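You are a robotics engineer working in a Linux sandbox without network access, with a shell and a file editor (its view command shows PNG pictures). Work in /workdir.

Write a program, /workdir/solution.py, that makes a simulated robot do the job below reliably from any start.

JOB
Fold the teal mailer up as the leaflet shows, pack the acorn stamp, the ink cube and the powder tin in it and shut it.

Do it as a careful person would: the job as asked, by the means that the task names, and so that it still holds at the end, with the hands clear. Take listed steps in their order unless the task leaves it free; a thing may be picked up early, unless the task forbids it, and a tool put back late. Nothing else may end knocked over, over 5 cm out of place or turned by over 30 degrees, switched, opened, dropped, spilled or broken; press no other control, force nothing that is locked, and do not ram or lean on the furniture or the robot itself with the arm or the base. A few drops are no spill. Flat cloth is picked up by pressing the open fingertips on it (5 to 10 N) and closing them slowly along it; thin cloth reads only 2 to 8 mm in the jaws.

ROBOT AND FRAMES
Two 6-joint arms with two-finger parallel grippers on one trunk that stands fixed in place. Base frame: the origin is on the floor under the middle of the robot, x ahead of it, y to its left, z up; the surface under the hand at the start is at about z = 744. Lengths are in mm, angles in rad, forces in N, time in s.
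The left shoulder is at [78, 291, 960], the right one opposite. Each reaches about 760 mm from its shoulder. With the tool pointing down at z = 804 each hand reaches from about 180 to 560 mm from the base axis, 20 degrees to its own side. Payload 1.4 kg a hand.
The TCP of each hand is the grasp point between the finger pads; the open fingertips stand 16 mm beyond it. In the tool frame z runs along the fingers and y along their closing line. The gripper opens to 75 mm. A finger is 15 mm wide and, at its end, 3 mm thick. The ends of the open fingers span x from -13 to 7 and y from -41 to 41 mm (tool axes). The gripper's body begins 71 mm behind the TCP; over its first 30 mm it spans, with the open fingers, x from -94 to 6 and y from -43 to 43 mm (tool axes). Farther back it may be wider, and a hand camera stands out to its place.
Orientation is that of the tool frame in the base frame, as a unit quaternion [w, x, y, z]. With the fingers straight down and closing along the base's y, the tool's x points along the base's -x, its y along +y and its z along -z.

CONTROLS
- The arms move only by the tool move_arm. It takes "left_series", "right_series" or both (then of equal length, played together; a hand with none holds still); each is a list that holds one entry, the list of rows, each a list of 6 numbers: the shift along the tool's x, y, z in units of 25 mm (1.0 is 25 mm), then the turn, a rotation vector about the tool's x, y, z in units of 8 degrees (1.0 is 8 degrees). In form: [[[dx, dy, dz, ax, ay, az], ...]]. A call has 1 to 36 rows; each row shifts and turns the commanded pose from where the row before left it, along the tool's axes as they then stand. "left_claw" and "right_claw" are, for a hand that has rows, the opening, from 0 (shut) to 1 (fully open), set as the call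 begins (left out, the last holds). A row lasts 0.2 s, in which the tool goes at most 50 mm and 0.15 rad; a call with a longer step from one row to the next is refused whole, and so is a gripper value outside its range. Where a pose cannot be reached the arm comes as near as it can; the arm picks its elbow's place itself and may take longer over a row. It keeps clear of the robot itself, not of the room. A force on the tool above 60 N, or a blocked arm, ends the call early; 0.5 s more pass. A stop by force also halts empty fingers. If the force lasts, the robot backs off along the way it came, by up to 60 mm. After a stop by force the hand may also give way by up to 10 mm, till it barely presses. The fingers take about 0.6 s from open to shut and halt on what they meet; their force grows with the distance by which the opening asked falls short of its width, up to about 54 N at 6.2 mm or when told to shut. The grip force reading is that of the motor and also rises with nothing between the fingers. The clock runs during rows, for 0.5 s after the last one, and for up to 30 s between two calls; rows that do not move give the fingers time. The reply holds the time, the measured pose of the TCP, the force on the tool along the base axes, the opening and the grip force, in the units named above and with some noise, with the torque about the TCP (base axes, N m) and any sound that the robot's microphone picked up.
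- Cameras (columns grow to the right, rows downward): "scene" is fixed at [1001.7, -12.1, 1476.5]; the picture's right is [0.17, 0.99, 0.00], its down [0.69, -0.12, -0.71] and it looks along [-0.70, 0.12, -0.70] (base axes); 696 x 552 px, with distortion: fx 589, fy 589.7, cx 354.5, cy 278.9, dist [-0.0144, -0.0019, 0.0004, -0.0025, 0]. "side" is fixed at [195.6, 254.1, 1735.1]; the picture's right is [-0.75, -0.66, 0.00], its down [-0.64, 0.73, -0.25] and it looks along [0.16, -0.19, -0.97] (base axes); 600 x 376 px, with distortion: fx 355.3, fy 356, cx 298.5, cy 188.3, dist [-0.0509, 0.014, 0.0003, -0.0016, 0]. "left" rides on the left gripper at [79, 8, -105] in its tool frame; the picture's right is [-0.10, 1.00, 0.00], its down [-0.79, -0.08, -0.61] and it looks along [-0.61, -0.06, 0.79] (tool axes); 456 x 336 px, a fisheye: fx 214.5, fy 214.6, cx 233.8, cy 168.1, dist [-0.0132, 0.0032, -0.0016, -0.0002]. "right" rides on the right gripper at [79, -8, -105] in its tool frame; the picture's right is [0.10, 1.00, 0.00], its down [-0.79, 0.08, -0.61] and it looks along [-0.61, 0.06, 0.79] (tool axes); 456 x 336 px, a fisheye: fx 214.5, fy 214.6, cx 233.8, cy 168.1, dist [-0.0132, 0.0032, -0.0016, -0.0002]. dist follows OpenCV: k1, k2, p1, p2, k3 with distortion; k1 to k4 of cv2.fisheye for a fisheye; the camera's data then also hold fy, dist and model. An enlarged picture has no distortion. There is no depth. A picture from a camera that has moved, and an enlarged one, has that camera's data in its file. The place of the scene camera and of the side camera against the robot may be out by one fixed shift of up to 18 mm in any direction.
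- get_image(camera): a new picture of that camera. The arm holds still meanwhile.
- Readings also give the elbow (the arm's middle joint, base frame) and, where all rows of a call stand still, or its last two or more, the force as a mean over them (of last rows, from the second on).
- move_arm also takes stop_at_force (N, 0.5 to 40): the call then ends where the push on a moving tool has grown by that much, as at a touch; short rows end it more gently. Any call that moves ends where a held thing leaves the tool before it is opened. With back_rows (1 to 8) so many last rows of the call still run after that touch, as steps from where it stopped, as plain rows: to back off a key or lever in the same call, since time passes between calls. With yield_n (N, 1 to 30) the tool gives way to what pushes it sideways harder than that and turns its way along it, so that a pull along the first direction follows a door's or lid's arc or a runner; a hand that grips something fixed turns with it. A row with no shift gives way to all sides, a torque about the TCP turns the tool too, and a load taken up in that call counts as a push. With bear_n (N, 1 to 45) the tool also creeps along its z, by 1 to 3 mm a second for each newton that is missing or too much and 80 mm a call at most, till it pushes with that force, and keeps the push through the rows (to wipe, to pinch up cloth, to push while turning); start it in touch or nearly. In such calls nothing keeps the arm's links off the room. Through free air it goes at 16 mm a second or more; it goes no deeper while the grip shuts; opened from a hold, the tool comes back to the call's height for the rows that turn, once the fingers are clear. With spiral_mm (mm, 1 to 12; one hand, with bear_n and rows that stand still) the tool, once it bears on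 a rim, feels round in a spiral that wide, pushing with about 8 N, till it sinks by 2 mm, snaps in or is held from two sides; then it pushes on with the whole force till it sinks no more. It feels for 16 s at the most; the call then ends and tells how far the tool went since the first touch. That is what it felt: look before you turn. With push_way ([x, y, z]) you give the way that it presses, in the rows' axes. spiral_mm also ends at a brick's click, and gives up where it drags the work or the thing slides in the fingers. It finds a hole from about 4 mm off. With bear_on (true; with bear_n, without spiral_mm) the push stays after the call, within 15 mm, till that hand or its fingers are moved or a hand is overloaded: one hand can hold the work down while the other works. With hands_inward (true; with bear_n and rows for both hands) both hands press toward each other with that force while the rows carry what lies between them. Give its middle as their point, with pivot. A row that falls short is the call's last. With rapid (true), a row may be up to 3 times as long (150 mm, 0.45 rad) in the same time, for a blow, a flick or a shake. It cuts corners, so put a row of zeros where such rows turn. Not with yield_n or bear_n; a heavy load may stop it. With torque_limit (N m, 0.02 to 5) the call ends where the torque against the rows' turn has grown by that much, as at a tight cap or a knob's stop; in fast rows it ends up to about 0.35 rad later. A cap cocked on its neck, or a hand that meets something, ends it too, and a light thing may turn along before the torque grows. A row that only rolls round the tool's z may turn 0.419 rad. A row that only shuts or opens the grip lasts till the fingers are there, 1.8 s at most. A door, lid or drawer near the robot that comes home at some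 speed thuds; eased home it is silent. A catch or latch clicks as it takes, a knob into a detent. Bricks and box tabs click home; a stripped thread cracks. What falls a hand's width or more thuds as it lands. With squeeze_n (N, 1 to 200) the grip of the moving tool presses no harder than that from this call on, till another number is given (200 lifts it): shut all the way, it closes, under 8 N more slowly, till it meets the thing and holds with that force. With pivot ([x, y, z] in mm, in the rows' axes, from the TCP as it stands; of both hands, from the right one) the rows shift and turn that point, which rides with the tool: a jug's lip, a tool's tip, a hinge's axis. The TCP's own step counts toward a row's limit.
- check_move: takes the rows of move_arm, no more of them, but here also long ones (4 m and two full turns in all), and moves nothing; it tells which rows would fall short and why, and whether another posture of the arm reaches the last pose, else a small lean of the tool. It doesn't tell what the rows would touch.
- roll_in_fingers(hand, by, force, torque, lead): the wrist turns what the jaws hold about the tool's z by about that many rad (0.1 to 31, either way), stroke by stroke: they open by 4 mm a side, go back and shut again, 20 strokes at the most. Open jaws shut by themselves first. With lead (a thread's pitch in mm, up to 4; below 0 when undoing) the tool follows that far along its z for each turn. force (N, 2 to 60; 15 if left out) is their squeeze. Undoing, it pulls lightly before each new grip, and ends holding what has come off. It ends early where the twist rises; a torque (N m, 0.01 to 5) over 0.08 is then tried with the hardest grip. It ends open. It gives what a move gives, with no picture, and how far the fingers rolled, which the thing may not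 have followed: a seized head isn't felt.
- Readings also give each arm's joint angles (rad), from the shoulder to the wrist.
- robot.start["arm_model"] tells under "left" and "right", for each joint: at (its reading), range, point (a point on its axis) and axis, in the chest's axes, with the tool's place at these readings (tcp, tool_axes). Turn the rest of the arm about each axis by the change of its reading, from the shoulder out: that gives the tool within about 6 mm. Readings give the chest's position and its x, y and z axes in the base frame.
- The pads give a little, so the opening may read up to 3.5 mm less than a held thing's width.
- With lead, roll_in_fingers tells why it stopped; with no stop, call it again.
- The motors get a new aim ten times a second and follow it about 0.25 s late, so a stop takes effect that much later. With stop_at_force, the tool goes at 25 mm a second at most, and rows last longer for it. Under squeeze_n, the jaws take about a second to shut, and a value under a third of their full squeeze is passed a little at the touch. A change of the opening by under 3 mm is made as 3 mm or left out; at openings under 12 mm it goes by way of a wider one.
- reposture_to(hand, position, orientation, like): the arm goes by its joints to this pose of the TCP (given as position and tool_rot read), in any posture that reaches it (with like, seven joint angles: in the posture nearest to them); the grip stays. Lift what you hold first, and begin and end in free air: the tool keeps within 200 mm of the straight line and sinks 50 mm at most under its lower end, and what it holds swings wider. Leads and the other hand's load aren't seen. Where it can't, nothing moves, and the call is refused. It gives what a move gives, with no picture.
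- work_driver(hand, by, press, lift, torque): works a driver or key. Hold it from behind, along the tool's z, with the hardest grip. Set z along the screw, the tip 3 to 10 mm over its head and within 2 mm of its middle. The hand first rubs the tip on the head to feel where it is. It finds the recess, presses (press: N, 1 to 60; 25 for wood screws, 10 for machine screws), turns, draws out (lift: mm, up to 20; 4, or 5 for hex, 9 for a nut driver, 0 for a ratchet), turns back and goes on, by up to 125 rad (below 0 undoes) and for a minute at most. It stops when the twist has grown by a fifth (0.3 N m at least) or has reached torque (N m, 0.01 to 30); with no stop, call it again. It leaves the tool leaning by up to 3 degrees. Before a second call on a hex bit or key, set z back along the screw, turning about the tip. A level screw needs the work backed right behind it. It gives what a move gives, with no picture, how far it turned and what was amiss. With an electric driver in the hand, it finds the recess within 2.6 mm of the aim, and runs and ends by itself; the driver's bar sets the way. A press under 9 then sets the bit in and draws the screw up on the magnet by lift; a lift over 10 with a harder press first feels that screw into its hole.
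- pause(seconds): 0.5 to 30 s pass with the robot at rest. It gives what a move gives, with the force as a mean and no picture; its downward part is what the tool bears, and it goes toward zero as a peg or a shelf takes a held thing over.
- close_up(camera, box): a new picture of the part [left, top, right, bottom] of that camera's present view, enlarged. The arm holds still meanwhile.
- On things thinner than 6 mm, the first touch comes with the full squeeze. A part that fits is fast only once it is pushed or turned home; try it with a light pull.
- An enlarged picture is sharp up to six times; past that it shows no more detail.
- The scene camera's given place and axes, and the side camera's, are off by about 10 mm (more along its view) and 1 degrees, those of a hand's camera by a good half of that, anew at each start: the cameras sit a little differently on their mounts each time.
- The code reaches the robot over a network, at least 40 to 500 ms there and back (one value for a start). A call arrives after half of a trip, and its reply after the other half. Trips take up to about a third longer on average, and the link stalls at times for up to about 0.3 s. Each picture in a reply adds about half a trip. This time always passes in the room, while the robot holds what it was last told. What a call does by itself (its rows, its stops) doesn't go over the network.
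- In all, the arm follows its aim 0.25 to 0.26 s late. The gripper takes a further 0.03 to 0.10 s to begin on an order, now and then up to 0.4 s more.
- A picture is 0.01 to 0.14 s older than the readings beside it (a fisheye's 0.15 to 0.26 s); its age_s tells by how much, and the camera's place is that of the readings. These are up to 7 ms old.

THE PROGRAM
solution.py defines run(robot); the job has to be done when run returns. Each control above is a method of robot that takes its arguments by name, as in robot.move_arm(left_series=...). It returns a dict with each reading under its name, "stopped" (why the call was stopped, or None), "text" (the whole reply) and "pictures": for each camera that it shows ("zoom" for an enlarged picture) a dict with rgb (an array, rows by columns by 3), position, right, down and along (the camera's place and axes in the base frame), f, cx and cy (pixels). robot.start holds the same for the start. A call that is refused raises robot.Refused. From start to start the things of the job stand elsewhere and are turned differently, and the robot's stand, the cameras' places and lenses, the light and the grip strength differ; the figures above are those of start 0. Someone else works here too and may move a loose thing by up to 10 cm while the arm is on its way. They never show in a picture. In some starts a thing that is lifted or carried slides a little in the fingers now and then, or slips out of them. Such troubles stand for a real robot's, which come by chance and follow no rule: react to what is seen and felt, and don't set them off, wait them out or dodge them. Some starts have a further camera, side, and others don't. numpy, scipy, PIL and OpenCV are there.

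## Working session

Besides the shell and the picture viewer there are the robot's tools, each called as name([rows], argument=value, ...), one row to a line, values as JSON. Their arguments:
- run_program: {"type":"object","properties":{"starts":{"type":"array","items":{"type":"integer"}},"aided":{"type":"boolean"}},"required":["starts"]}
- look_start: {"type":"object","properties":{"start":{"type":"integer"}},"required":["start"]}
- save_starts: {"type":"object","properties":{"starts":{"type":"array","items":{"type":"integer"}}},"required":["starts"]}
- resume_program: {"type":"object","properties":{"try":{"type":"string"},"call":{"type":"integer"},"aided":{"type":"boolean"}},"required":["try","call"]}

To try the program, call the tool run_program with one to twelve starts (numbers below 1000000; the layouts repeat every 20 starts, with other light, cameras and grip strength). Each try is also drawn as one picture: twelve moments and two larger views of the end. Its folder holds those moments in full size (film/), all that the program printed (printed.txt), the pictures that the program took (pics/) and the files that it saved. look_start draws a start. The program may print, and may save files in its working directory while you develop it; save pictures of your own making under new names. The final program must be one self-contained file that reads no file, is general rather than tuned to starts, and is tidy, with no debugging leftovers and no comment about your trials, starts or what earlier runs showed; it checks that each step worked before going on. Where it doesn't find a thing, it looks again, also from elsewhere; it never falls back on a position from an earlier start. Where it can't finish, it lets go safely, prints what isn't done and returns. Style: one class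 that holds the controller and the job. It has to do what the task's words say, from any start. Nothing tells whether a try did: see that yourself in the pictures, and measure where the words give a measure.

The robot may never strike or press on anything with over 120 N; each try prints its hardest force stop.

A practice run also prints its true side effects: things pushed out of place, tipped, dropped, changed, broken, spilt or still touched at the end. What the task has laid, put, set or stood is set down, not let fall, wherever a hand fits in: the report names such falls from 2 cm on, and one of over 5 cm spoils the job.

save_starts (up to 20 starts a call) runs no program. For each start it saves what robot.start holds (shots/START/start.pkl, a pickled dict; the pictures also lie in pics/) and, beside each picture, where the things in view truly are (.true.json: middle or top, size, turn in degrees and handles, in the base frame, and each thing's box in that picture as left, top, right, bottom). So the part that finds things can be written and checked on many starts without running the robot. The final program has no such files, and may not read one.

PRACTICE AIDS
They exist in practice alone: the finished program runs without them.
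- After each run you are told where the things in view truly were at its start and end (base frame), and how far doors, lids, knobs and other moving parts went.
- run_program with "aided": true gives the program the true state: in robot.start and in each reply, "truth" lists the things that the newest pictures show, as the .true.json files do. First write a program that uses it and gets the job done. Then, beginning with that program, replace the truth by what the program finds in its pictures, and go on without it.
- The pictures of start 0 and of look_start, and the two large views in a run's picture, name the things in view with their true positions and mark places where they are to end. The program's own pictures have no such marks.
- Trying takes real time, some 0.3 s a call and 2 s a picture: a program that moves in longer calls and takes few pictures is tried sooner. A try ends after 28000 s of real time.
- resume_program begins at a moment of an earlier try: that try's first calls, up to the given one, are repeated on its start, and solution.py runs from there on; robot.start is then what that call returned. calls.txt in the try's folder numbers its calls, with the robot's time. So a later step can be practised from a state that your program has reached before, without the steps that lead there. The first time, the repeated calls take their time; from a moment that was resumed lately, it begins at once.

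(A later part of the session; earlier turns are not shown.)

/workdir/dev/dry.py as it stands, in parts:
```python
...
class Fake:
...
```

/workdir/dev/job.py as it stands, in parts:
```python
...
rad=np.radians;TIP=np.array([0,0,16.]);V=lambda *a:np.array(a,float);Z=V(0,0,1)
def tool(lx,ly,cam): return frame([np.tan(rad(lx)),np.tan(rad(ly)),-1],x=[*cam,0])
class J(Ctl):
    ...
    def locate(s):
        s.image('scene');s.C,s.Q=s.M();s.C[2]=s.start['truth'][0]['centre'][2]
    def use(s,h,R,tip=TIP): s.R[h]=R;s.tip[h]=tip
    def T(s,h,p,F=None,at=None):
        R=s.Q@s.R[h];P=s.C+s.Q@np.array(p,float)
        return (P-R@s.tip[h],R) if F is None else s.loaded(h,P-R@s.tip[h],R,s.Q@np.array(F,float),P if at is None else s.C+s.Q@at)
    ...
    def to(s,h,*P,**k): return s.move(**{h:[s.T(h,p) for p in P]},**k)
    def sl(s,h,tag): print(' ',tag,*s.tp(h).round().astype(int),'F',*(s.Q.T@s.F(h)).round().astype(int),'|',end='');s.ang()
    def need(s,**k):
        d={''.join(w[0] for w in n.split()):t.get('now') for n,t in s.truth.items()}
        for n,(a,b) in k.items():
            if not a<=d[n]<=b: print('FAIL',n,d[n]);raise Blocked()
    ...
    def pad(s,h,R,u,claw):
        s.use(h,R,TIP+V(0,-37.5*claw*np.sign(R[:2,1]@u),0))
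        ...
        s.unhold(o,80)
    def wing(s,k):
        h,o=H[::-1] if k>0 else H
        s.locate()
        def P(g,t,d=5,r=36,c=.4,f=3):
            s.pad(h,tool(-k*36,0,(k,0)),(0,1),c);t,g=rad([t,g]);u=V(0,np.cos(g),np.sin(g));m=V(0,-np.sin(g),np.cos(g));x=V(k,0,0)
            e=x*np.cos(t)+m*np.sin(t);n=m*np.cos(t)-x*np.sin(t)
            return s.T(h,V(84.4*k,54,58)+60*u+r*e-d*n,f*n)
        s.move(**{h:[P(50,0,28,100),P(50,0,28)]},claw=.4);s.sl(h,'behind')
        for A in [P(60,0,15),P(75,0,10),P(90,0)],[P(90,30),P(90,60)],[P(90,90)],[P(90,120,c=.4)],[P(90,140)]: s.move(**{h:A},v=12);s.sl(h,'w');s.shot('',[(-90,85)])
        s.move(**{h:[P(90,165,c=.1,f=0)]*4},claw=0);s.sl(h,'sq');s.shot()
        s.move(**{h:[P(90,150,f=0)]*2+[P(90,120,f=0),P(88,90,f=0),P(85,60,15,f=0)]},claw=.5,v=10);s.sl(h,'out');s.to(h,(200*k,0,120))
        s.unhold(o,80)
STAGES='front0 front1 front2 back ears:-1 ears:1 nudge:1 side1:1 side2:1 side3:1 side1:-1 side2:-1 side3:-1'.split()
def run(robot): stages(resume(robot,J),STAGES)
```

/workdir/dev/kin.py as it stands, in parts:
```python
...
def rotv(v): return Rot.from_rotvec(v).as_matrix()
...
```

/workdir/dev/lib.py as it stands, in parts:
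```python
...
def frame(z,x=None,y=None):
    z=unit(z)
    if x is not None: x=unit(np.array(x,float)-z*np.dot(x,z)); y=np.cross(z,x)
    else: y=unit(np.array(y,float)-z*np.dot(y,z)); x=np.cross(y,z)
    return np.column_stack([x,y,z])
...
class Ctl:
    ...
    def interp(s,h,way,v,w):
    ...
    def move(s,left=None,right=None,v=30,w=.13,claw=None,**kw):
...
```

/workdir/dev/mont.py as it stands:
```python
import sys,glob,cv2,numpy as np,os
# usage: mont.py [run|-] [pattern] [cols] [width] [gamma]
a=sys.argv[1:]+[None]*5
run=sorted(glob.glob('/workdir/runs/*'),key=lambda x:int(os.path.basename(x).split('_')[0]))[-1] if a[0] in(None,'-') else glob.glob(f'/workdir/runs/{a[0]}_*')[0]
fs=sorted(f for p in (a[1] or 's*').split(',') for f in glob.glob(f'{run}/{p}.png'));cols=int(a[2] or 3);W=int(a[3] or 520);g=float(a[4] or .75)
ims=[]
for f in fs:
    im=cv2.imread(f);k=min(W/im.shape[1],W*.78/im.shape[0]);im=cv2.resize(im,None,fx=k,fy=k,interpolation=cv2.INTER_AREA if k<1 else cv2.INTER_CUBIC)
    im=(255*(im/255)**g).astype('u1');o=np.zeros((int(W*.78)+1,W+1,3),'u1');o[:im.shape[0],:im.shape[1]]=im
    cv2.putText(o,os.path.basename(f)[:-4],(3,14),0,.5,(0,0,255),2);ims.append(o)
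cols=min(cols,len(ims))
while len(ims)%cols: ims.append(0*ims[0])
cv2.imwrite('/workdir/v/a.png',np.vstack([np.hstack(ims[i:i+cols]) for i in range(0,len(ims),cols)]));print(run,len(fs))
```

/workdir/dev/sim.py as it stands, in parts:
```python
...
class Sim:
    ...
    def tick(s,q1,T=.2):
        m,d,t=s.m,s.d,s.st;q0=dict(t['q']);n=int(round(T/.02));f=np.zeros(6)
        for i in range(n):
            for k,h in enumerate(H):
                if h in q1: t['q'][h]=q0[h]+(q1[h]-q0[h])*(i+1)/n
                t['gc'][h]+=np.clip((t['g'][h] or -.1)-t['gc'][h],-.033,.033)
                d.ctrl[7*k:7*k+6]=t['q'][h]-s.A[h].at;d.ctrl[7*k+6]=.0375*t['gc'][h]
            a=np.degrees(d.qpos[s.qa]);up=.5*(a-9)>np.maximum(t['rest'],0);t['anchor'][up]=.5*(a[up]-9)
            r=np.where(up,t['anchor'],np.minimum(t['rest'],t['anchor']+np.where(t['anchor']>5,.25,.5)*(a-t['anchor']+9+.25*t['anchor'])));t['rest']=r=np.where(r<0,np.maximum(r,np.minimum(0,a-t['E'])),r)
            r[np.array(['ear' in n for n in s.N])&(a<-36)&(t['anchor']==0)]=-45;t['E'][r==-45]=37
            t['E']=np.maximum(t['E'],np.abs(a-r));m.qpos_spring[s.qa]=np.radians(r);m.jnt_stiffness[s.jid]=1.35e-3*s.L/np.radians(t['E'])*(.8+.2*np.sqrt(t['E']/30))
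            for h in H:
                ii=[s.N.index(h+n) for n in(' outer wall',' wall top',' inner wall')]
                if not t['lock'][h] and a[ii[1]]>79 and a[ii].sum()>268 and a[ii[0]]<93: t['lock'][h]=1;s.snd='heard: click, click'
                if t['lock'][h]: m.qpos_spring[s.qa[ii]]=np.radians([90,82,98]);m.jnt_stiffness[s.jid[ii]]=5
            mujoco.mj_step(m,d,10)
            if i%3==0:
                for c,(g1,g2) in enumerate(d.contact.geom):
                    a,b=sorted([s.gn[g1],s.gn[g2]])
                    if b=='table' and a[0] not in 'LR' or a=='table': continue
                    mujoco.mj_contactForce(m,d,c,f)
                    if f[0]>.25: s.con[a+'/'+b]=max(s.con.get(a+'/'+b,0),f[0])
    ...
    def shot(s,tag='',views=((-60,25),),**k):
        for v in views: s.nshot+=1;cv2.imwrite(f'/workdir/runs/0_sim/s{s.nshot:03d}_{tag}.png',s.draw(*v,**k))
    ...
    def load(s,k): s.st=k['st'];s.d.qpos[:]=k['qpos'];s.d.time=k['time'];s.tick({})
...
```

View /workdir/v/a.png

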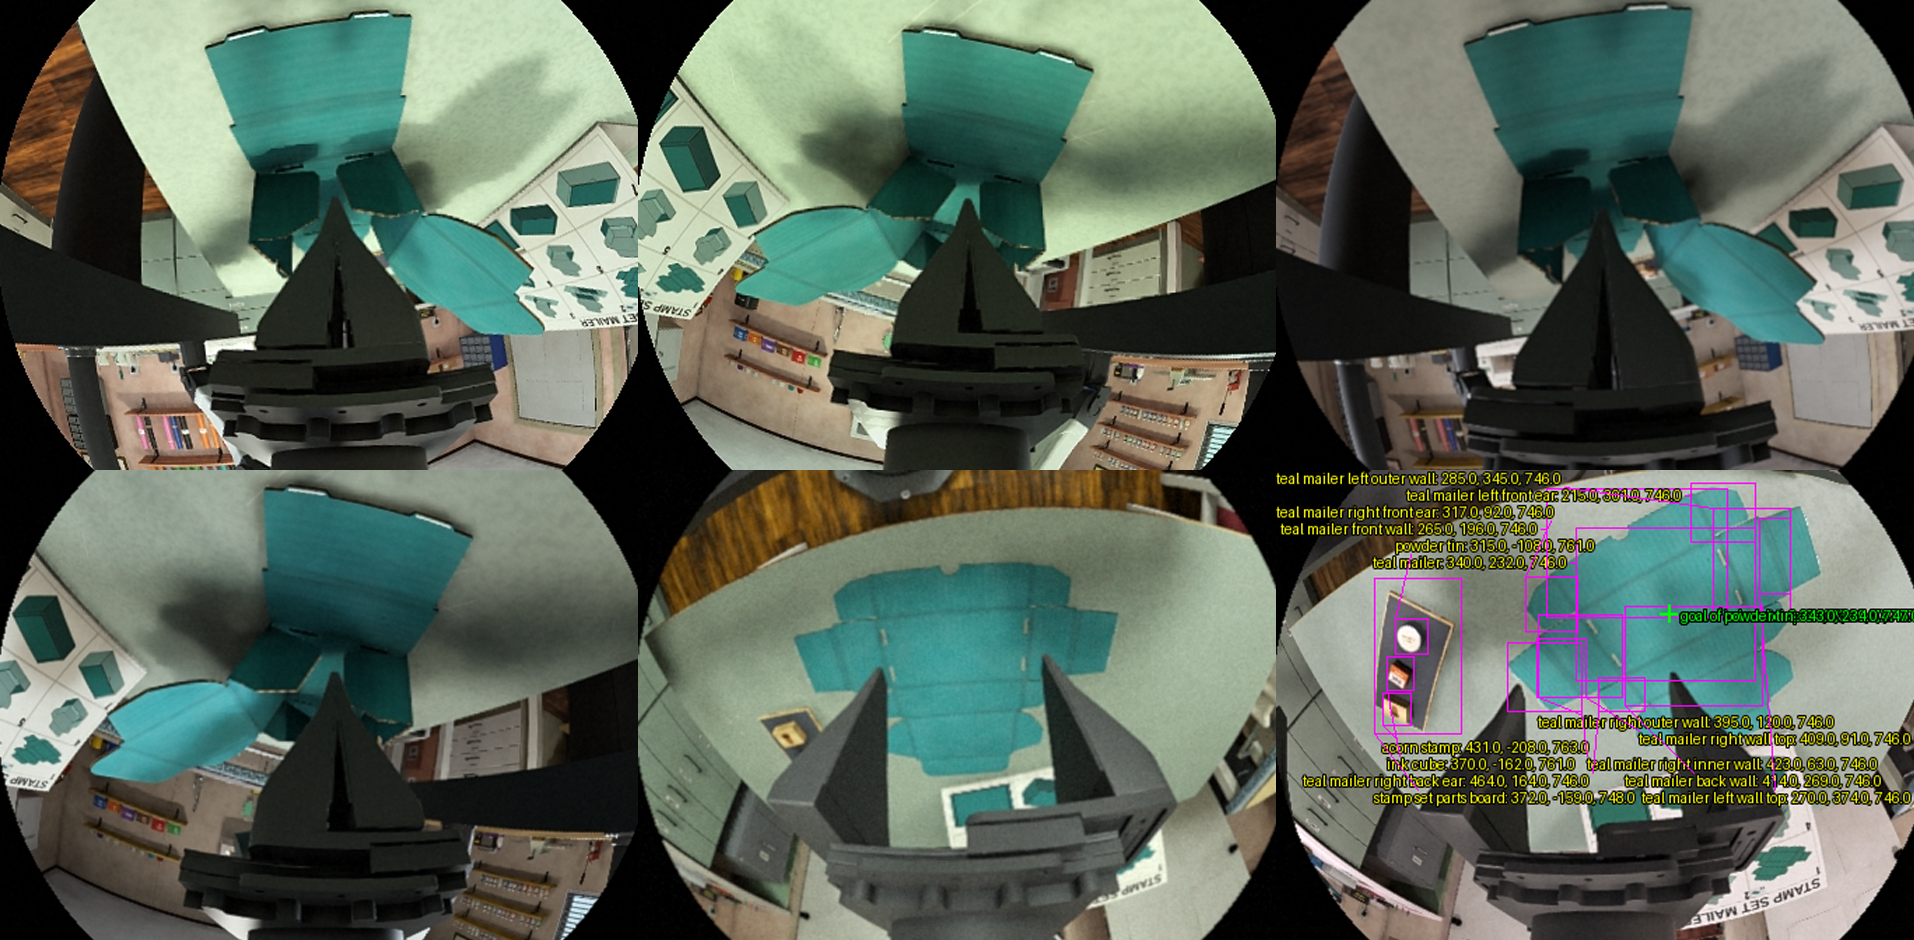

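```bash
cd /workdir/dev && python - <<'E'
s=open('job.py').read()
a=s.index("    def wing(s,k):");b=s.index("STAGES=")
new='''    def lidf(s,g): g=rad(g);return V(0,-np.cos(g),np.sin(g)),V(0,-np.sin(g),-np.cos(g))
    def wall(s):
        h='left';s.locate();s.to('right',(200,0,120));s.use(h,tool(0,25,(0,-1)));s.to(h,(-92.4,-35,100),claw=.5);s.to(h,(-92.4,-5,25));s.move(left=[s.cmd[h]]*4,claw=0)
        s.move(left=[s.T(h,(-92.4,-5,25),-25*Z)],v=8);s.sl(h,'wall')
    def CL(s,g,c,r=-30,f=0,m=0,d=0,g0=None):
        u,n=s.lidf(g0 or g);ph=rad(65);x=V(1,0,0);s.use('right',frame(-u*np.cos(ph)-x*np.sin(ph),x=x))
        u,n=s.lidf(g);return s.T('right',V(84.4+r,54,58)+55*u+d*n,m*n-f*u)
    def clamp(s):
        h='right';s.locate()
        def P(g,t,d=4,r=34):
            t=rad(t);p,R=s.CL(g,1,r*np.cos(t)+d*np.sin(t),0,3*np.cos(t),r*np.sin(t)-d*np.cos(t),112)
            return p-37.5*s.Q@s.lidf(112)[1],R
        s.move(right=[P(125,0,25,110),P(125,0,25)],claw=1);s.sl(h,'behind');s.shot()
        for A in [P(115,10),P(105,30)],[P(105,45),P(105,60)],[P(108,75),P(110,90)],[P(112,105),P(112,120)],[P(112,135),P(112,150)]: s.move(right=A,v=10);s.sl(h,'w');s.shot('',[(90,65)])
        for c in .75,.5,.25,0,0: s.move(right=[s.CL(112,c,d=17*c-37.5*c)],claw=c);s.sl(h,c)
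        s.shot();s.move(right=[s.CL(100,0,f=8,m=2),s.CL(90,0,f=15,m=4)],v=10);s.sl(h,'up')
        h='left';s.to(h,(-92.4,-5,25));s.move(left=[s.cmd[h]]*3,claw=.5);s.to(h,(-92.4,-45,90),(-190,-45,100));s.sl(h,'free')
    def wing(s):
        h='left';s.locate();s.use(h,tool(36,0,(-1,0)))
        def P(g,t,d=4,r=34):
            u,m=s.lidf(g);t=rad(t);x=V(-1,0,0);e=x*np.cos(t)+m*np.sin(t);n=m*np.cos(t)-x*np.sin(t)
            return s.T(h,V(-84.4,54,58)+62*u+r*e-d*n,3*n)
        s.move(left=[P(90,0,25,100),P(90,0,25)],claw=0);s.sl(h,'behind')
        for A in (15,30,45),(60,75,90,110): s.move(left=[P(90,t) for t in A],v=10);s.sl(h,A[-1])
        for g in 75,62,50: s.move(left=[P(g,110)],right=[s.CL(g,0,f=10,m=5)],v=10);s.sl(h,g)
        s.shot();s.to(h,(-130,-5,95),(-130,-5,200));s.sl(h,'off')
    def tuck(s):
        h='left';s.locate();X=-25
        def P(g,t,c,lean,d=0,r=40,f=5):
            s.pad(h,tool(20,lean,(-1,0)),(0,1),c);e,n=s.lidf(g-t);return s.T(h,V(X,54,58)+105*s.lidf(g)[0]+r*e-d*n,f*n)
        s.move(left=[P(52,0,1,-10,25,f=0)],claw=1);s.sl(h,'above');s.shot('',[(180,5)])
        for t in 20,45,70,95: s.move(left=[P(52,t,1,0,3)],right=[s.CL(52,0,f=10,m=-6*np.cos(rad(t)))],v=10);s.sl(h,t)
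        s.shot('',[(180,5)])
        def W(g,lean,c=.55,f=0):
            s.use(h,tool(20,lean,(-1,0)));return s.T(h,V(X,54,58)+105*s.lidf(g)[0]+32*V(0,np.sin(rad(lean)),-np.cos(rad(lean))),-f*Z)
        for c in .8,.65,.55: s.move(left=[W(52,6,f=4)],claw=c,v=8);s.sl(h,c)
        s.shot('',[(180,5)]);s.move(right=[s.CL(52,0)]);s.move(right=[s.cmd['right']]*3,claw=.3);s.sl('right','open')
        s.move(right=[s.CL(52,0,r=50)],v=12);s.sl('right','out');s.to('right',(220,0,120))
        for g,l in (42,15),(34,23),(26,30),(20,32): s.move(left=[W(g,l,f=4)],v=8);s.sl(h,g);s.shot('',[(180,5)])
'''
s=s[:a]+new+s[b:].replace("side3:-1'","side3:-1 wall clamp wing tuck'")
open('job.py','w').write(s)
E
ls ../runs/0_sim | head -30; ./s -f wall
```

```text
k_374,121,-84_back.pkl
k_374,121,-84_back1.pkl
k_374,121,-84_back2.pkl
k_374,121,-84_ears:-1.pkl
k_374,121,-84_ears:1.pkl
k_374,121,-84_front0.pkl
k_374,121,-84_front1.pkl
k_374,121,-84_front2.pkl
k_374,121,-84_lidup:1.pkl
k_374,121,-84_nudge:1.pkl
k_374,121,-84_side1:-1.pkl
k_374,121,-84_side1:1.pkl
k_374,121,-84_side2:-1.pkl
k_374,121,-84_side2:1.pkl
k_374,121,-84_side3:-1.pkl
k_374,121,-84_side3:1.pkl
k_374,121,-84_wing:-1.pkl
k_374,121,-84_wing:1.pkl
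s001_.png
s002_.png
s003_.png
s004_.png
s005_.png
s006_.png
s007_.png
s008_.png
s009_.png
s010_.png
s011_.png
s012_.png
== wall
  wall -108 -39 11 F 0 -1 1 | X=362 Y=31 yaw=-71 {Rpad+/floor:11 Rpad-/floor:25 rbe/row:0}
== clamp
!! unreachable right 102.6 [0.25, 1.33, 0.57, 1.36, 0.45, -1.58]
```

```bash
cd /workdir/dev && ./s -f side3:-1 | sed -n '/== wall/,$p'
```

```text
== wall
  wall -93 -5 25 F 0 -1 26 | l=-40 {Lpad+/low:17 Lfin+/low:17 Lpad-/liw:17 Lfin-/liw:17 lfe/low:0 lfe/liw:2 lbe/low:0 lbe/liw:2}
== clamp
!! unreachable right 67.5 [0.38, 1.36, 0.53, 1.26, 0.38, -1.16]
```

```bash
cd /workdir/dev && cat > /tmp/r.py <<'E'
import sys;sys.path.insert(0,'/workdir/dev')
from job import *
import dry
for pose in (374,121,-84),(374,121,-100),(374,60,-90),(374,180,-90),(340,121,-90):
  c=J(dry.Fake(*pose));print(pose)
  for g0 in 112,100,90,80:
    o=[]
    for ph in 45,65,85:
      u,n=c.lidf(g0);x=V(1,0,0);c.use('right',frame(-u*np.cos(rad(ph))-x*np.sin(rad(ph)),x=x))
      u2,n2=c.lidf(125);e=[]
      for r,d in (65,-15),(34,-15),(-30,37):
        p,R=c.T('right',V(84.4+r,54,58)+55*u2+d*n2-37.5*n)
        e.append(round(c.arm['right'].ik(p,R,[.4,1,1,1,.5,-1],100)[1]))
      o.append(e)
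    print('  ',g0,o)
E
python /tmp/r.py; python -c "
import pickle,numpy as np
st=pickle.load(open('/workdir/shots/14/start.pkl','rb'));m=st['arm_model']['right']
for k in m: print(k,m[k])"
```

```text
(374, 121, -84)
   112 [[33, 35, 24], [3, 1, 0], [0, 0, 0]]
   100 [[2, 5, 0], [0, 0, 0], [0, 0, 0]]
   90 [[0, 0, 0], [0, 0, 0], [0, 0, 0]]
   80 [[0, 0, 0], [0, 0, 0], [0, 0, 0]]
(374, 121, -100)
   112 [[0, 0, 0], [0, 0, 0], [0, 0, 0]]
   100 [[0, 0, 0], [0, 0, 0], [0, 0, 0]]
   90 [[0, 0, 0], [0, 0, 0], [0, 0, 0]]
   80 [[0, 0, 0], [0, 0, 0], [0, 0, 0]]
(374, 60, -90)
   112 [[19, 8, 0], [0, 0, 0], [0, 0, 0]]
   100 [[0, 0, 0], [0, 0, 0], [0, 0, 0]]
   90 [[0, 0, 0], [0, 0, 0], [0, 0, 0]]
   80 [[0, 0, 0], [0, 0, 0], [0, 0, 0]]
(374, 180, -90)
   112 [[20, 27, 20], [0, 0, 0], [0, 0, 0]]
   100 [[0, 0, 0], [0, 0, 0], [0, 0, 0]]
   90 [[0, 0, 0], [0, 0, 0], [0, 0, 0]]
   80 [[0, 0, 0], [0, 0, 0], [0, 0, 0]]
(340, 121, -90)
   112 [[0, 0, 0], [0, 0, 0], [0, 0, 0]]
   100 [[0, 0, 0], [0, 0, 0], [0, 0, 0]]
   90 [[0, 0, 0], [0, 0, 0], [0, 0, 0]]
   80 [[0, 0, 0], [0, 0, 0], [0, 0, 0]]
at [-0.78243, 0.42324, 0.0, 1.43431, 1.27776, 1.5783, -0.77894]
range [[-2.58309, 3.01942], [-1.53589, 2.05949], [0.0, 0.0], [0.03491, 3.05433], [-1.53589, 1.53589], [0.03491, 3.10669], [-2.05949, 2.05949]]
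point [[60.0, -300.0, -40.9], [74.2, -314.1, 0.0], [74.2, -314.1, 0.0], [151.1, -390.5, 240.7], [329.8, -568.2, 229.0], [358.1, -596.4, 155.2], [330.1, -568.9, 119.7]]
axis [[0.0, 0.0, 1.0], [0.705, 0.7092, 0.0], [0.0, 0.0, 0.0], [0.705, 0.7092, 0.0], [0.705, 0.7092, 0.0], [-0.7092, 0.705, -0.0062], [-0.0009, -0.0098, -1.0]]
slides [False, False, False, False, False, False, False]
tcp [285.9, -570.0, -11.3]
tool_axes [[-1.0, 0.0035, 0.0009], [0.0035, 0.9999, -0.0098], [-0.0009, -0.0098, -1.0]]
```

```bash
cd /workdir/dev && python - <<'E'
s=open('job.py').read()
s=s.replace("t=rad(t);p,R=s.CL(g,1,r*np.cos(t)+d*np.sin(t),0,3*np.cos(t),r*np.sin(t)-d*np.cos(t),112)\n            return p-37.5*s.Q@s.lidf(112)[1],R","g0=np.interp(t,[30,100],[95,110]);t=rad(t);p,R=s.CL(g,1,r*np.cos(t)+d*np.sin(t),0,3*np.cos(t)*(d<9),r*np.sin(t)-d*np.cos(t),g0)\n            return p-37.5*s.Q@s.lidf(g0)[1],R").replace("P(125,0,25,110),P(125,0,25)","P(128,0,22,70),P(128,0,22)")
open('job.py','w').write(s)
E
./s -f clamp
```

```text
== clamp
!! unreachable right 29.8 [0.38, 1.53, 0.14, 1.28, 0.44, -1.27]
  L -93 -6 25 F 0 -1 25 | {Lpad+/low:17 Lfin+/low:16 Lpad-/liw:17 Lfin-/liw:17}
```

```bash
cd /workdir/dev && python - <<'E'
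s=open('job.py').read()
a=s.index("        def P(g,t,d=4,r=34):\n            g0");b=s.index("        for c in .75,.5,.25,0,0")
s=s[:a]+'''        def P(g,t,c,d=4,r=34):
            g0=np.interp(t,[30,100],[95,110]);t=rad(t);p,R=s.CL(g,1,r*np.cos(t)+d*np.sin(t),0,3*np.cos(t)*(d<9),r*np.sin(t)-d*np.cos(t),g0)
            return p-37.5*c*s.Q@s.lidf(g0)[1],R
        s.move(right=[P(125,0,0,20,62),P(125,0,0,20)],claw=0);s.sl(h,'behind');s.shot()
        for g,t,c in (115,10,0),(105,30,0),(105,45,0),(105,60,.3),(108,75,.6),(110,90,.9),(112,105,.9),(112,120,.9),(112,135,.8),(112,150,.7): s.move(right=[P(g,t,c)],v=10,claw=c);s.sl(h,t);t%30 or s.shot('',[(90,65)])
'''+s[b:].replace("for c in .75,.5,.25,0,0","for c in .5,.25,0,0").replace("17*c-37.5*c","-13*c")
open('job.py','w').write(s)
E
./s -f clamp
```

```text
== clamp
  behind 133 110 88 F 11 15 3 | l=-42 rlw=-4 yaw=-73 {Lpad+/low:17 Lfin+/low:17 Lpad-/liw:17 Lfin-/liw:17 lfe/low:1 lfe/liw:2 lbe/low:1 lbe/lwt:0 lbe/liw:2 Rpad+/rlw:3 Rp
  10 131 81 107 F 10 8 3 | bw=92 l=-37 rlw=12 {rbe/row:1 bw/low:2 bw/lwt:1 bw/rwt:0}
  30 120 54 117 F 7 5 3 | l=-33 rlw=46
  45 115 47 120 F 4 -2 2 | l=-31 rlw=54
  60 108 52 123 F 4 -6 4 | bw=84 l=-34 rlw=64 {Rpad-/rlw:5 lbe/low:0 rbe/row:0}
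  75 103 63 113 F 3 -8 0 | bw=82 l=-39 rlw=51 {lfe/liw:3 lbe/liw:3}
!! unreachable right 1.3 [0.44, 1.43, 0.24, 1.41, 0.41, -1.16]
  90 92 75 110 F -351 -2581 -360 | rlw=38 {Rfin-/rlw:1}
!! unreachable right 5.1 [0.46, 1.41, 0.29, 1.33, 0.42, -1.1]
  STOP force
  L -94 -6 24 F 0 0 0 | l=-37 rlw=35 X=379 {!FORCE !IK}
```

```bash
cd /workdir/dev && python - <<'E'
s=open('job.py').read()
s=s.replace("        s.move(left=[s.T(h,(-92.4,-5,25),-25*Z)],v=8);s.sl(h,'wall')","        s.C[:2]=365,120;s.Q=rotv([0,0,rad(-105)]);s.to(h,(-92.4,-5,25),v=10,w=.05)\n        s.move(left=[s.T(h,(-92.4,-5,25),-25*Z)],v=8);s.sl(h,'wall')")
s=s.replace("[P(125,0,0,20,62),P(125,0,0,20)]","[P(100,0,0,20,120),P(125,0,0,20,80),P(125,0,0,20)]")
open('job.py','w').write(s)
E
./s -f wall
```

```text
== wall
  wall -93 -7 25 F 0 -2 27 | l=-40 X=365 Y=120 yaw=-105 {Lpad+/low:26 Lfin+/low:24 Lpad-/liw:25 Lfin-/liw:25 lfe/liw:2 lfe/low:1 lbe/low:1 lbe/lwt:0 lbe/liw:2}
== clamp
  behind 129 116 86 F 13 2 5 | l=-43 rlw=-8 X=369 yaw=-102 {lfe/low:1 Rpad+/rlw:8 Rpad-/rlw:7 lbe/low:2 lbe/lwt:1 rbe/row:0 rbe/rwt:0 lfe/liw:2 lbe/liw:2}
  10 127 90 105 F 14 7 5 | bw=92 l=-46 rlw=15 {bw/low:1 bw/lwt:1 bw/rwt:0}
  30 115 48 116 F 1 1 1 | l=-36 rlw=21 Y=122
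  45 111 41 118 F 2 0 1 | {rbe/row:0}
  75 96 60 116 F 0 -3 1 | bw=86 l=-38 {rbe/row:0 Rpad-/rlw:0 Rfin-/rlw:0}
  90 88 72 112 F 1 -3 1 | bw=81 l=-47 rlw=16 {lbe/lwt:2 rbe/rwt:1}
  105 80 77 111 F 3 -1 2 | l=-50 rlw=14
  120 72 81 109 F 3 -1 2 | l=-52
  150 58 90 107 F 2 -1 2 | l=-50
  0.5 54 84 109 F 2 -1 1 | l=-47 rlw=16
  0.25 55 79 107 F 0 2 -1 | l=-44
  0 55 75 109 F 0 1 0 | {lbe/low:0}
  up 88 23 66 F -1 3 0 | {rbe/row:0 Rpad+/rwt:2}
  free -190 -44 100 F 3 -1 0 | rlw=18 yaw=-104 {Rpad-/rwt:0 rfe/row:0}
== wing
  75 -68 9 113 F 0 2 0 | Y=127 {rfe/row:0 Rpad-/rwt:1 rbe/row:0}
  62 -67 -2 101 F 0 2 0 | Y=130
  50 -67 -9 88 F 1 0 1 | X=373 Y=133
 l=-42
== tuck
  20 -27 -56 163 F -1 2 0 | X=375 yaw=-102 {rbe/row:0}
  26 -27 -34 70 F -2 2 2 | fw=88 {Lpad-/fw:4 lfe/low:0 rfe/row:0}
  20 -27 -30 70 F -4 -20 43 | fw=92 {Lpad-/fw:44 fw/lwt:2 fw/liw:6 fw/rwt:3 fw/riw:6}
 fw=92 bw=82 l=-42 tf=-7 lfe=90 lbe=90 low=90 lwt=82 liw=98 rlw=18 rfe=90 rbe=90 row=90 rwt=82 riw=98 X=375 Y=133 Z=737 yaw=-102
clock 428.7 real 9
```

```bash
cd /workdir/dev && python - <<'E'
s=open('job.py').read()
a=s.index("    def wall(s):");b=s.index("    def wing(s):")
s=s[:a]+'''    def wall(s):
        h='right';s.locate();s.use(h,tool(0,28,(0,-1)));s.to(h,(92.4,-45,100),claw=.5);s.to(h,(92.4,-12,25));s.move(right=[s.cmd[h]]*4,claw=0)
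        s.move(right=[s.T(h,(92.4,-12,25),-30*Z)],v=8);s.sl(h,'wall')
    def LP(s,F=(0,0,0)): s.use('left',tool(20,0,(1,0)));return s.T('left',(-68,54,58+66),F)
    def hook(s):
        h='left';s.locate();s.pad(h,tool(20,0,(1,0)),(0,-1),.8)
        P=lambda g,x,d=0,f=2:s.T(h,V(x,54,58)+90*s.lidf(g)[0]-20*Z+V(0,d,0),f*s.lidf(g)[1])
        s.to(h,(-200,20,130),claw=.8);s.move(left=[P(130,-165,12,0),P(130,-102,12,0)]);s.sl(h,'behind');s.shot()
        s.move(left=[P(g,-102) for g in(120,105,90)],v=10);s.sl(h,'up');s.move(left=[P(90,-68,0)],v=10);s.sl(h,'in')
        s.move(left=[s.LP((0,-2,0))]*4,claw=0);s.sl(h,'pinch');s.move(left=[s.LP((0,-2,-22))],v=8);s.sl(h,'press');s.shot()
        h='right';s.to(h,(92.4,-12,25));s.move(right=[s.cmd[h]]*3,claw=.5);s.to(h,(92.4,-55,90),(190,-45,100));s.sl(h,'free')
    def CL(s,g,c,r=-30,f=0,m=0,d=0,x=0):
        u,n=s.lidf(g);ph=rad(55);X=V(1,0,0);s.use('right',frame(-u*np.cos(ph)-X*np.sin(ph),x=X))
        return s.T('right',V(84.4+r,54,58)+55*u+(d-37.5*c)*n,m*n-f*u-x*X)
    def clamp(s):
        h='right';s.locate()
        def P(t,c,d=4,r=34,f=3.5):
            t=rad(t);return s.CL(90,c,r*np.cos(t)+d*np.sin(t),0,f*np.cos(t),r*np.sin(t)-d*np.cos(t),f*np.sin(t))
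        s.move(right=[P(0,0,20,100,0),P(0,0,20,f=0)],claw=0);s.sl(h,'behind')
        for t,c in (10,0),(30,0),(60,.3),(90,.75),(120,.75),(150,.6): s.move(right=[P(t,c)],left=[s.LP((2*np.sin(rad(t)),-2+2*np.cos(rad(t)),-22))],v=10,claw=c);s.sl(h,t);s.shot('',[(90,65)])
        for c in .3,0,0: s.move(right=[s.CL(90,c,d=30*c)],claw=c);s.sl(h,c)
        s.shot();s.move(right=[s.CL(90,0,f=18,m=4)],left=[s.LP()],v=10);s.sl(h,'up')
        h='left';s.move(left=[s.cmd[h]]*3,claw=.5);s.to(h,(-175,54,140));s.sl(h,'free')
'''+s[b:].replace("wall clamp","wall hook clamp")
open('job.py','w').write(s)
E
sed -i "s/if b=='table' and a\[0\] not in 'LR' or a=='table': continue/if b=='table' and a[0] not in 'LR' or a=='table' or all(t['lock'].values()) and a[1:] in('fe','be','w') and b[1:] in('ow','iw','wt'): continue/" sim.py
./s -f wall
```

```text
== wall
  wall 92 -12 25 F 0 -1 30 | l=-40 {Rpad-/row:24 Rfin-/row:24 Rpad+/riw:25 Rfin+/riw:24}
== hook
  behind -127 142 102 F -11 3 3 | l=-45 llw=-8 row=91 X=382 yaw=-77 {Lpad-/llw:10}
  up -133 90 127 F -16 8 9 | bw=92 l=-28 llw=8 Y=124
  in -123 103 124 F -23 6 11 | llw=0 X=385 Y=119
  pinch -119 107 120 F -24 8 16 | llw=-8 Y=116 {Lpad+/llw:41}
  press -104 34 94 F -2 0 1 | l=-39 llw=-1
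  free 190 -46 99 F -2 2 0 | bw=89 X=378 Y=124 yaw=-74
== clamp
== wing
  110 -68 26 125 F -2 -1 1 | bw=87
== tuck
  20 -29 -32 63 F -2 2 4 | {Lpad-/fw:2}
 fw=86 bw=86 l=-39 tf=-7 llw=-2 lfe=90 lbe=90 low=90 lwt=82 liw=98 rlw=3 rfe=90 rbe=90 row=90 rwt=82 riw=98 X=378 Y=124 Z=737 yaw=-74
clock 442.3 real 9
```

```bash
cd /workdir/dev && python - <<'E'
s=open('job.py').read()
s=s.replace("[P(130,-165,12,0),P(130,-102,12,0)]","[P(135,-165,28,0),P(135,-102,28,0)]")
open('job.py','w').write(s)
E
./s -f hook
```

```text
== hook
  behind -103 145 102 F -2 -1 1 | {Rpad-/row:17 Rfin-/row:17 Rpad+/riw:17 Rfin+/riw:17}
  up -101 57 130 F -2 5 2 | bw=92 l=-4 {Lpad-/llw:2}
  in -73 54 126 F -4 1 1 | l=-2 {Lfin-/llw:1 Lpad-/l:2 Lfin-/l:1}
  pinch -70 52 123 F -1 1 1 | tf=-6 {Lpad-/l:7 Lfin-/l:7 Lfin-/llw:6 Lfin-/tf:4 Lpad+/l:9 Lfin+/l:9 Lpad+/llw:7 Lfin+/llw:7 Lfin+/tf:1}
  press -71 52 122 F -1 2 22 | yaw=-73
== clamp
  10 118 45 112 F 2 5 0 | rlw=8 X=373 yaw=-75 {Rfin+/rlw:1 Rpad+/rlw:1 Rpad-/rlw:1}
  30 118 38 112 F 4 6 0 | rlw=12 X=371
  60 100 31 115 F 2 3 0 | l=-28 llw=3 rlw=4 X=325 Y=137 Z=741 yaw=-83 tilt=4
  90 81 46 119 F 1 -3 0 | l=-34 llw=0 X=302 Y=139 Z=737 yaw=-90 tilt=0
  120 65 56 119 F 2 -2 0 | X=300 Y=142 yaw=-88 {Rpad+/tf:1}
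  150 57 67 118 F 3 -3 0 | l=-36 X=297 yaw=-84 {Lfin-/l:1 Rfin+/tf:0}
  0.3 56 59 114 F 2 -1 0 | bw=90 X=295
  0 56 54 112 F 1 3 0 | Y=140 yaw=-82
  up 83 28 73 F 2 0 2 | l=-40 X=293 Z=741 yaw=-86 tilt=2 {Lfin-/tf:2 Rfin-/tf:3}
  free -174 55 140 F 2 -1 -1 | l=-38 X=296 Y=142 Z=737 tilt=0 {Lpad+/l:7 Lfin-/tf:8}
== wing
  75 -69 11 113 F 0 0 0 | X=226 Y=189 yaw=-113 {Rfin+/rlw:2 Rfin-/tf:1}
  62 -69 0 101 F -2 2 0 | X=218 Y=198 yaw=-118
  50 -69 -7 89 F -2 0 2 | l=-45 rlw=2 X=213 Y=211 yaw=-125
== tuck
  20 -24 -54 165 F 0 0 0 | l=-39 X=196 Y=295 yaw=-151 {!PLATE}
  45 -26 -51 147 F 1 3 1 | {!PLATE}
  70 -28 -40 129 F 1 -1 1 | l=-41 Y=300 yaw=-154 {!PLATE}
  95 -29 -23 114 F -2 -2 2 | bw=85 l=-44 X=200 Y=310 yaw=-159 {Lpad+/l:1 Rfin-/tf:0 !PLATE}
  open 56 22 101 F 0 0 0 | l=-38 X=207 Y=324 {Rfin+/l:0 Rfin-/l:0 Lpad+/l:1 Rfin-/tf:0 !PLATE}
  out 134 20 101 F -2 0 -1 | {!PLATE}
!! unreachable left 4.8 [0.12, -0.51, 2.74, 0.86, 1.16, -2.06]
  42 -25 -23 95 F 2 4 0 | {!IK !PLATE}
!! unreachable left 26.6 [0.01, -0.67, 2.88, 0.81, 1.1, -2.06]
```

```bash
cd /workdir/dev && python - <<'E'
s=open('job.py').read()
s=s.replace("-22))],v=10,claw=c)","-22))],v=10,claw=dict(left=0,right=c))")
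open('job.py','w').write(s)
E
./s -f clamp
```

```text
== clamp
  behind 119 73 113 F 1 4 0 | {Lpad+/l:9 Lfin+/l:8 Lpad-/l:9 Lfin-/l:11 Lfin-/tf:6 Lpad+/llw:7 Lfin+/llw:7 Lpad-/llw:8 Lfin-/llw:9 Lfin+/tf:1}
  10 118 45 112 F 2 5 0 | rlw=8 X=373 yaw=-75 {Rfin+/rlw:1 Rpad+/rlw:1 Rpad-/rlw:1}
  30 118 38 112 F 4 6 0 | rlw=12 X=371
  60 111 40 111 F 7 5 1 | l=0 rlw=22 X=368 yaw=-78 {Lfin+/tf:1}
  90 97 57 112 F 9 0 1 | rlw=26 X=364 Y=128 yaw=-80 {Rfin+/rlw:3}
  120 79 70 116 F 10 1 2 | rlw=10 {Rfin+/l:5}
  150 79 80 116 F 18 -2 6 | rlw=12 X=370 yaw=-76 {Rfin+/l:17}
  0.3 78 71 113 F 18 0 7 | l=-2 rlw=14 X=372
  0 69 62 112 F 11 3 4 | rlw=12 yaw=-74 {Rfin+/tf:11}
  up 72 49 100 F 8 4 16 | X=367 Y=131 yaw=-77 {Rfin+/l:6 Lfin+/tf:1}
  free -174 55 140 F 2 -1 -1 | l=-34 rlw=10 X=312 Y=144 yaw=-87 {Rfin+/rlw:5 Rfin-/tf:0}
== wing
  75 -69 11 113 F 0 0 0 | X=245 Y=187 yaw=-111 {Rfin+/rlw:2 Rfin-/tf:1}
  62 -69 0 101 F -2 2 0 | X=236 Y=197 yaw=-116
  50 -69 -7 89 F -2 0 2 | l=-45 rlw=7 X=229 Y=211 yaw=-124
== tuck
  20 -24 -54 165 F 0 0 0 | l=-39 X=213 Y=293 yaw=-150 {!PLATE}
  45 -26 -51 147 F 1 3 0 | {!PLATE}
  70 -28 -40 129 F 1 -1 1 | l=-41 Y=298 yaw=-152 {!PLATE}
  95 -29 -23 114 F -1 -2 2 | bw=85 l=-44 X=215 Y=309 yaw=-158 {Lpad+/l:1 !PLATE}
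  open 55 22 101 F 0 0 0 | l=-38 X=222 Y=324 {Rfin-/tf:1 Lpad+/l:1 !PLATE}
  out 134 20 101 F -2 0 -1 | {!PLATE}
!! unreachable left 3.6 [0.11, -0.43, 2.7, 0.81, 1.16, -2.06]
  42 -25 -23 95 F 1 4 0 | {!IK !PLATE}
!! unreachable left 21.9 [0.02, -0.57, 2.85, 0.73, 1.1, -2.06]
```

```bash
cd /workdir/dev && python - <<'E'
s=open('job.py').read()
s=s.replace("def P(t,c,d=4,r=34,f=3.5)","def P(t,c,d=-8,r=36,f=7)").replace("(10,0),(30,0),(60,.3),(90,.75),(120,.75),(150,.6)","(0,0),(30,0),(60,.4),(90,.8),(120,.8),(145,.6)")
s=s.replace("s.shot();s.move(right=[s.CL(90,0,f=18,m=4)]","s.need(rlw=(150,180));s.move(right=[s.CL(90,0,f=18,m=4)]")
open('job.py','w').write(s)
E
./s -f clamp
```

```text
== clamp
  behind 121 73 113 F 1 4 0 | {Lpad+/l:9 Lfin+/l:8 Lpad-/l:9 Lfin-/l:11 Lfin-/tf:6 Lpad+/llw:7 Lfin+/llw:7 Lpad-/llw:8 Lfin-/llw:9 Lfin+/tf:1}
  0 120 31 111 F 1 7 0 | rlw=13 X=369 yaw=-78 {Rpad+/rlw:1 Rpad-/rlw:4}
  30 111 14 111 F 5 6 0 | l=0 rlw=43
  60 94 23 111 F 5 -1 -1 | rlw=79 {Rpad+/rlw:5}
  90 73 46 113 F 6 -3 -1 | l=-2 rlw=114 X=373 yaw=-75
  120 59 64 115 F 7 -4 0 | rlw=146 X=376 yaw=-73
  145 53 73 115 F 6 -6 0 | rlw=167 X=380 yaw=-71
  0.3 56 52 113 F 1 1 2 | rlw=153 {Rfin-/tf:0}
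  0 55 52 113 F 2 1 0 | tf=-1 rlw=180 X=375 yaw=-73 {Rpad+/rlw:13 Rpad-/l:12 Rfin-/l:10 Rpad+/l:8 Rfin+/l:8 Rfin+/tf:1 Rfin+/rlw:9 Rpad-/rlw:7 Rfin-/rlw:7}
== wing
  45 -118 38 119 F -7 6 2 | llw=22 X=371 Y=124 yaw=-71 {Lpad-/llw:6}
  110 -86 26 119 F -11 -1 3 | llw=112 {Lpad+/llw:8}
  75 -79 5 111 F -10 -4 6 | l=12 llw=110 X=379 Y=127 yaw=-77 {Lfin+/tf:8}
  62 -71 -12 101 F -8 -5 5 | bw=85 l=30 llw=77 X=387 yaw=-81 {llw/lwt:21 liw/llw:24}
  50 -71 -30 85 F -1 -9 0 | bw=83 l=46 llw=86 rlw=178 X=397 Y=124 yaw=-84
  off -130 -4 199 F 1 0 -1 | bw=92 l=39 X=399 Y=122 yaw=-80 {Rfin+/tf:0}
== tuck
  20 -27 -42 168 F -2 4 11 | l=44 tf=1 rlw=180 X=404 Y=120 Z=741 yaw=-76 {Rpad-/rlw:8 Rfin-/rlw:8 Rfin+/tf:7 Lpad-/tf:12}
  45 -27 -49 161 F -4 5 29 | l=48 X=408 Z=744 yaw=-74 tilt=4
  70 -26 -54 151 F -6 0 43 | l=53 X=412 Y=118 Z=747 yaw=-72 tilt=6 {Rpad-/l:37}
  95 -24 -60 141 F -7 -3 48 | l=59 tf=-5 rlw=177 X=414 Z=749 {Rfin+/l:12}
  0.8 -24 -34 128 F -8 0 51 | l=67 tf=-12 rlw=172 X=417 Z=751 yaw=-70 tilt=8
  0.55 -23 -40 127 F -8 -4 49 | tf=-14 Y=116
  open 59 18 91 F 0 -1 -7 | bw=90 l=65 tf=-22 rlw=167 X=412 Z=748 yaw=-73 tilt=6 {Rfin+/rwt:3 Lpad-/l:13}
  out 123 11 103 F -7 0 -3 | bw=92 l=54 tf=-8 rlw=150 X=419 Y=59
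  42 -29 -15 96 F -1 4 2 | l=68 rlw=88 X=445 Y=152 Z=745 yaw=-14 tilt=4
  34 -30 -18 87 F -1 5 3 | l=77
  26 -29 -20 79 F -2 3 6 | l=85 Y=154
  20 -27 -18 74 F -3 4 8 | l=88 Y=156 Z=740 yaw=-12 tilt=2 {riw/rlw:0 fw/tf:1}
 fw=86 bw=92 l=88 tf=-8 llw=87 lfe=90 lbe=90 low=90 lwt=82 liw=98 rlw=88 rfe=90 rbe=90 row=90 rwt=82 riw=98 X=444 Y=156 Z=739 yaw=-12
clock 445.1 real 12
```

```bash
cd /workdir/dev && python - <<'E'
s=open('job.py').read()
s=s.replace("ph=rad(55);X=V(1,0,0)","ph=rad(75);X=V(1,0,0)").replace("m*n-f*u-x*X)","m*n-f*Z-x*X)")
s=s.replace("h='left';s.locate();s.use(h,tool(36,0,(-1,0)))\n        def P(g,t,d=4,r=34):\n            u,m=s.lidf(g);t=rad(t);x=V(-1,0,0);","h='left';s.locate()\n        def P(g,t,d=-5,r=36):\n            u,m=s.lidf(g);t=rad(t);x=V(-1,0,0);s.use(h,frame(-u-x,x=x));")
s=s.replace("+62*u+r*e-d*n,3*n)","+58*u+r*e-d*n,6*n*(d<0))")
s=s.replace("(60,75,90,110): s.move","(60,75,90,95): s.move").replace("for g in 75,62,50: s.move(left=[P(g,110)],right=[s.CL(g,0,f=10,m=5)],v=10);s.sl(h,g)","for g,f in (75,14),(62,10),(50,8): s.move(left=[P(g,95)],right=[s.CL(g,0,f=f,m=2)],v=10);s.sl(h,g)")
s=s.replace("right=[s.CL(52,0,f=10,m=-6*np.cos(rad(t)))]","right=[s.CL(50,0,f=6,m=-4*np.cos(rad(t)))]")
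open('job.py','w').write(s)
E
./s -f clamp
```

```text
== clamp
  behind 121 74 113 F 4 5 0 | {Lpad+/l:9 Lfin+/l:8 Lpad-/l:9 Lfin-/l:11 Lfin-/tf:6 Lpad+/llw:7 Lfin+/llw:7 Lpad-/llw:7 Lfin-/llw:9 Lfin+/tf:1}
  0 119 35 112 F 3 6 0 | rlw=12 X=371 yaw=-77 {Rpad-/rlw:3}
  30 111 18 112 F 6 5 -1 | rlw=42
  60 93 24 112 F 6 1 -1 | rlw=76 {Rpad+/rlw:5}
  90 74 44 113 F 5 -2 -1 | rlw=109 X=373 yaw=-75
  120 59 61 115 F 6 -4 0 | rlw=139 X=377 yaw=-73
  145 52 69 115 F 5 -5 1 | rlw=161 X=380 yaw=-71
  0.3 54 52 113 F 2 0 0 | rlw=150
  0 55 52 113 F 2 1 -1 | rlw=180 X=375 yaw=-73 {Rpad-/l:9 Rfin-/l:7 Rpad+/rlw:15 Rfin-/rlw:5 Rpad+/l:5 Rfin+/l:5 Rfin+/rlw:6 Rpad-/rlw:5}
== wing
  45 -105 23 116 F -5 7 -2 | llw=60 X=371 {Lpad-/llw:4 Lfin-/llw:1 Lpad+/llw:5}
  95 -78 23 116 F -8 0 1 | llw=117
  75 -75 9 107 F -8 4 0 | l=13 llw=121
  62 -74 -1 97 F -7 4 -1 | l=26 llw=124
  50 -73 -9 84 F -8 2 4 | l=38
!! unreachable left 5.7 [-0.09, -0.72, 2.73, 0.32, 0.92, -1.38]
  off -130 -4 200 F 3 2 -2 | llw=87 {liw/llw:2 !IK}
== tuck
  20 -28 -47 164 F 0 5 4 | l=40 tf=14 X=374 {Lpad-/tf:5}
  45 -27 -54 149 F 0 2 6 | tf=35
  70 -27 -53 132 F -1 -2 7 | tf=60
  95 -28 -44 116 F 0 -5 6 | tf=84 X=377
  0.8 -26 -12 109 F 0 2 7 | tf=94 X=380
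  0.65 -26 -9 109 F -1 0 6 | tf=103 {Lpad+/l:9 Rfin+/tf:2}
  0.55 -27 -7 109 F -1 0 5 | tf=111 {Rfin+/tf:21}
  open 58 19 93 F 2 -1 -2 | rlw=149 Y=129
  out 134 20 101 F -2 0 -1 | rlw=90 Y=127
!! unreachable right 50.7 [0.11, 0.67, 1.85, 0.67, 0.21, -2.06]
```

```bash
cd /workdir/dev && python - <<'E'
s=open('job.py').read()
s=s.replace("s.shot();s.to(h,(-130,-5,95),(-130,-5,200))","s.shot();s.to(h,(-130,5,95));s.use(h,tool(20,0,(-1,0)));s.to(h,(-140,-5,130),(-140,-5,200))")
s=s.replace("for c in .8,.65,.55: s.move(left=[W(52,6,f=4)]","for c in .8,.7: s.move(left=[W(52,6,f=4)]").replace("s.to('right',(220,0,120))","s.move(right=[s.CL(70,0,r=110)]);s.move(left=[W(50,6,f=4)],claw=.55)")
open('job.py','w').write(s)
E
./s -f wing | sed -n '/== tuck/,$p'; python mont.py 0 's*' 4 400 1
```

```text
== tuck
  20 -28 -47 164 F 0 5 4 | l=40 tf=14 X=374 {Lpad-/tf:5}
  45 -27 -54 149 F 0 2 6 | tf=35
  70 -27 -53 132 F -1 -2 7 | tf=60
  95 -28 -44 116 F 0 -4 6 | tf=85 X=377
  0.8 -26 -12 109 F 0 2 7 | tf=94 X=380
  0.7 -26 -11 109 F -1 0 6 | tf=99 {Lpad+/l:4}
  open 58 20 93 F 2 0 -2 | rlw=147 X=382 Y=128 {Rfin+/tf:0}
  out 134 20 101 F -2 0 -1 | l=42 rlw=89 X=384 Y=126
  42 -25 -14 97 F 1 4 2 | l=51 tf=110 X=381
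  34 -25 -19 87 F 1 4 2 | l=58
  26 -25 -23 77 F -1 3 5 | l=65
  20 -25 -23 70 F -1 2 7 | l=70 tf=108
 fw=86 bw=92 l=70 tf=108 llw=87 lfe=90 lbe=90 low=90 lwt=82 liw=98 rlw=89 rfe=90 rbe=90 row=90 rwt=82 riw=98 X=381 Y=126 Z=737 yaw=-73
clock 446.6 real 7
/workdir/runs/0_sim 8
```

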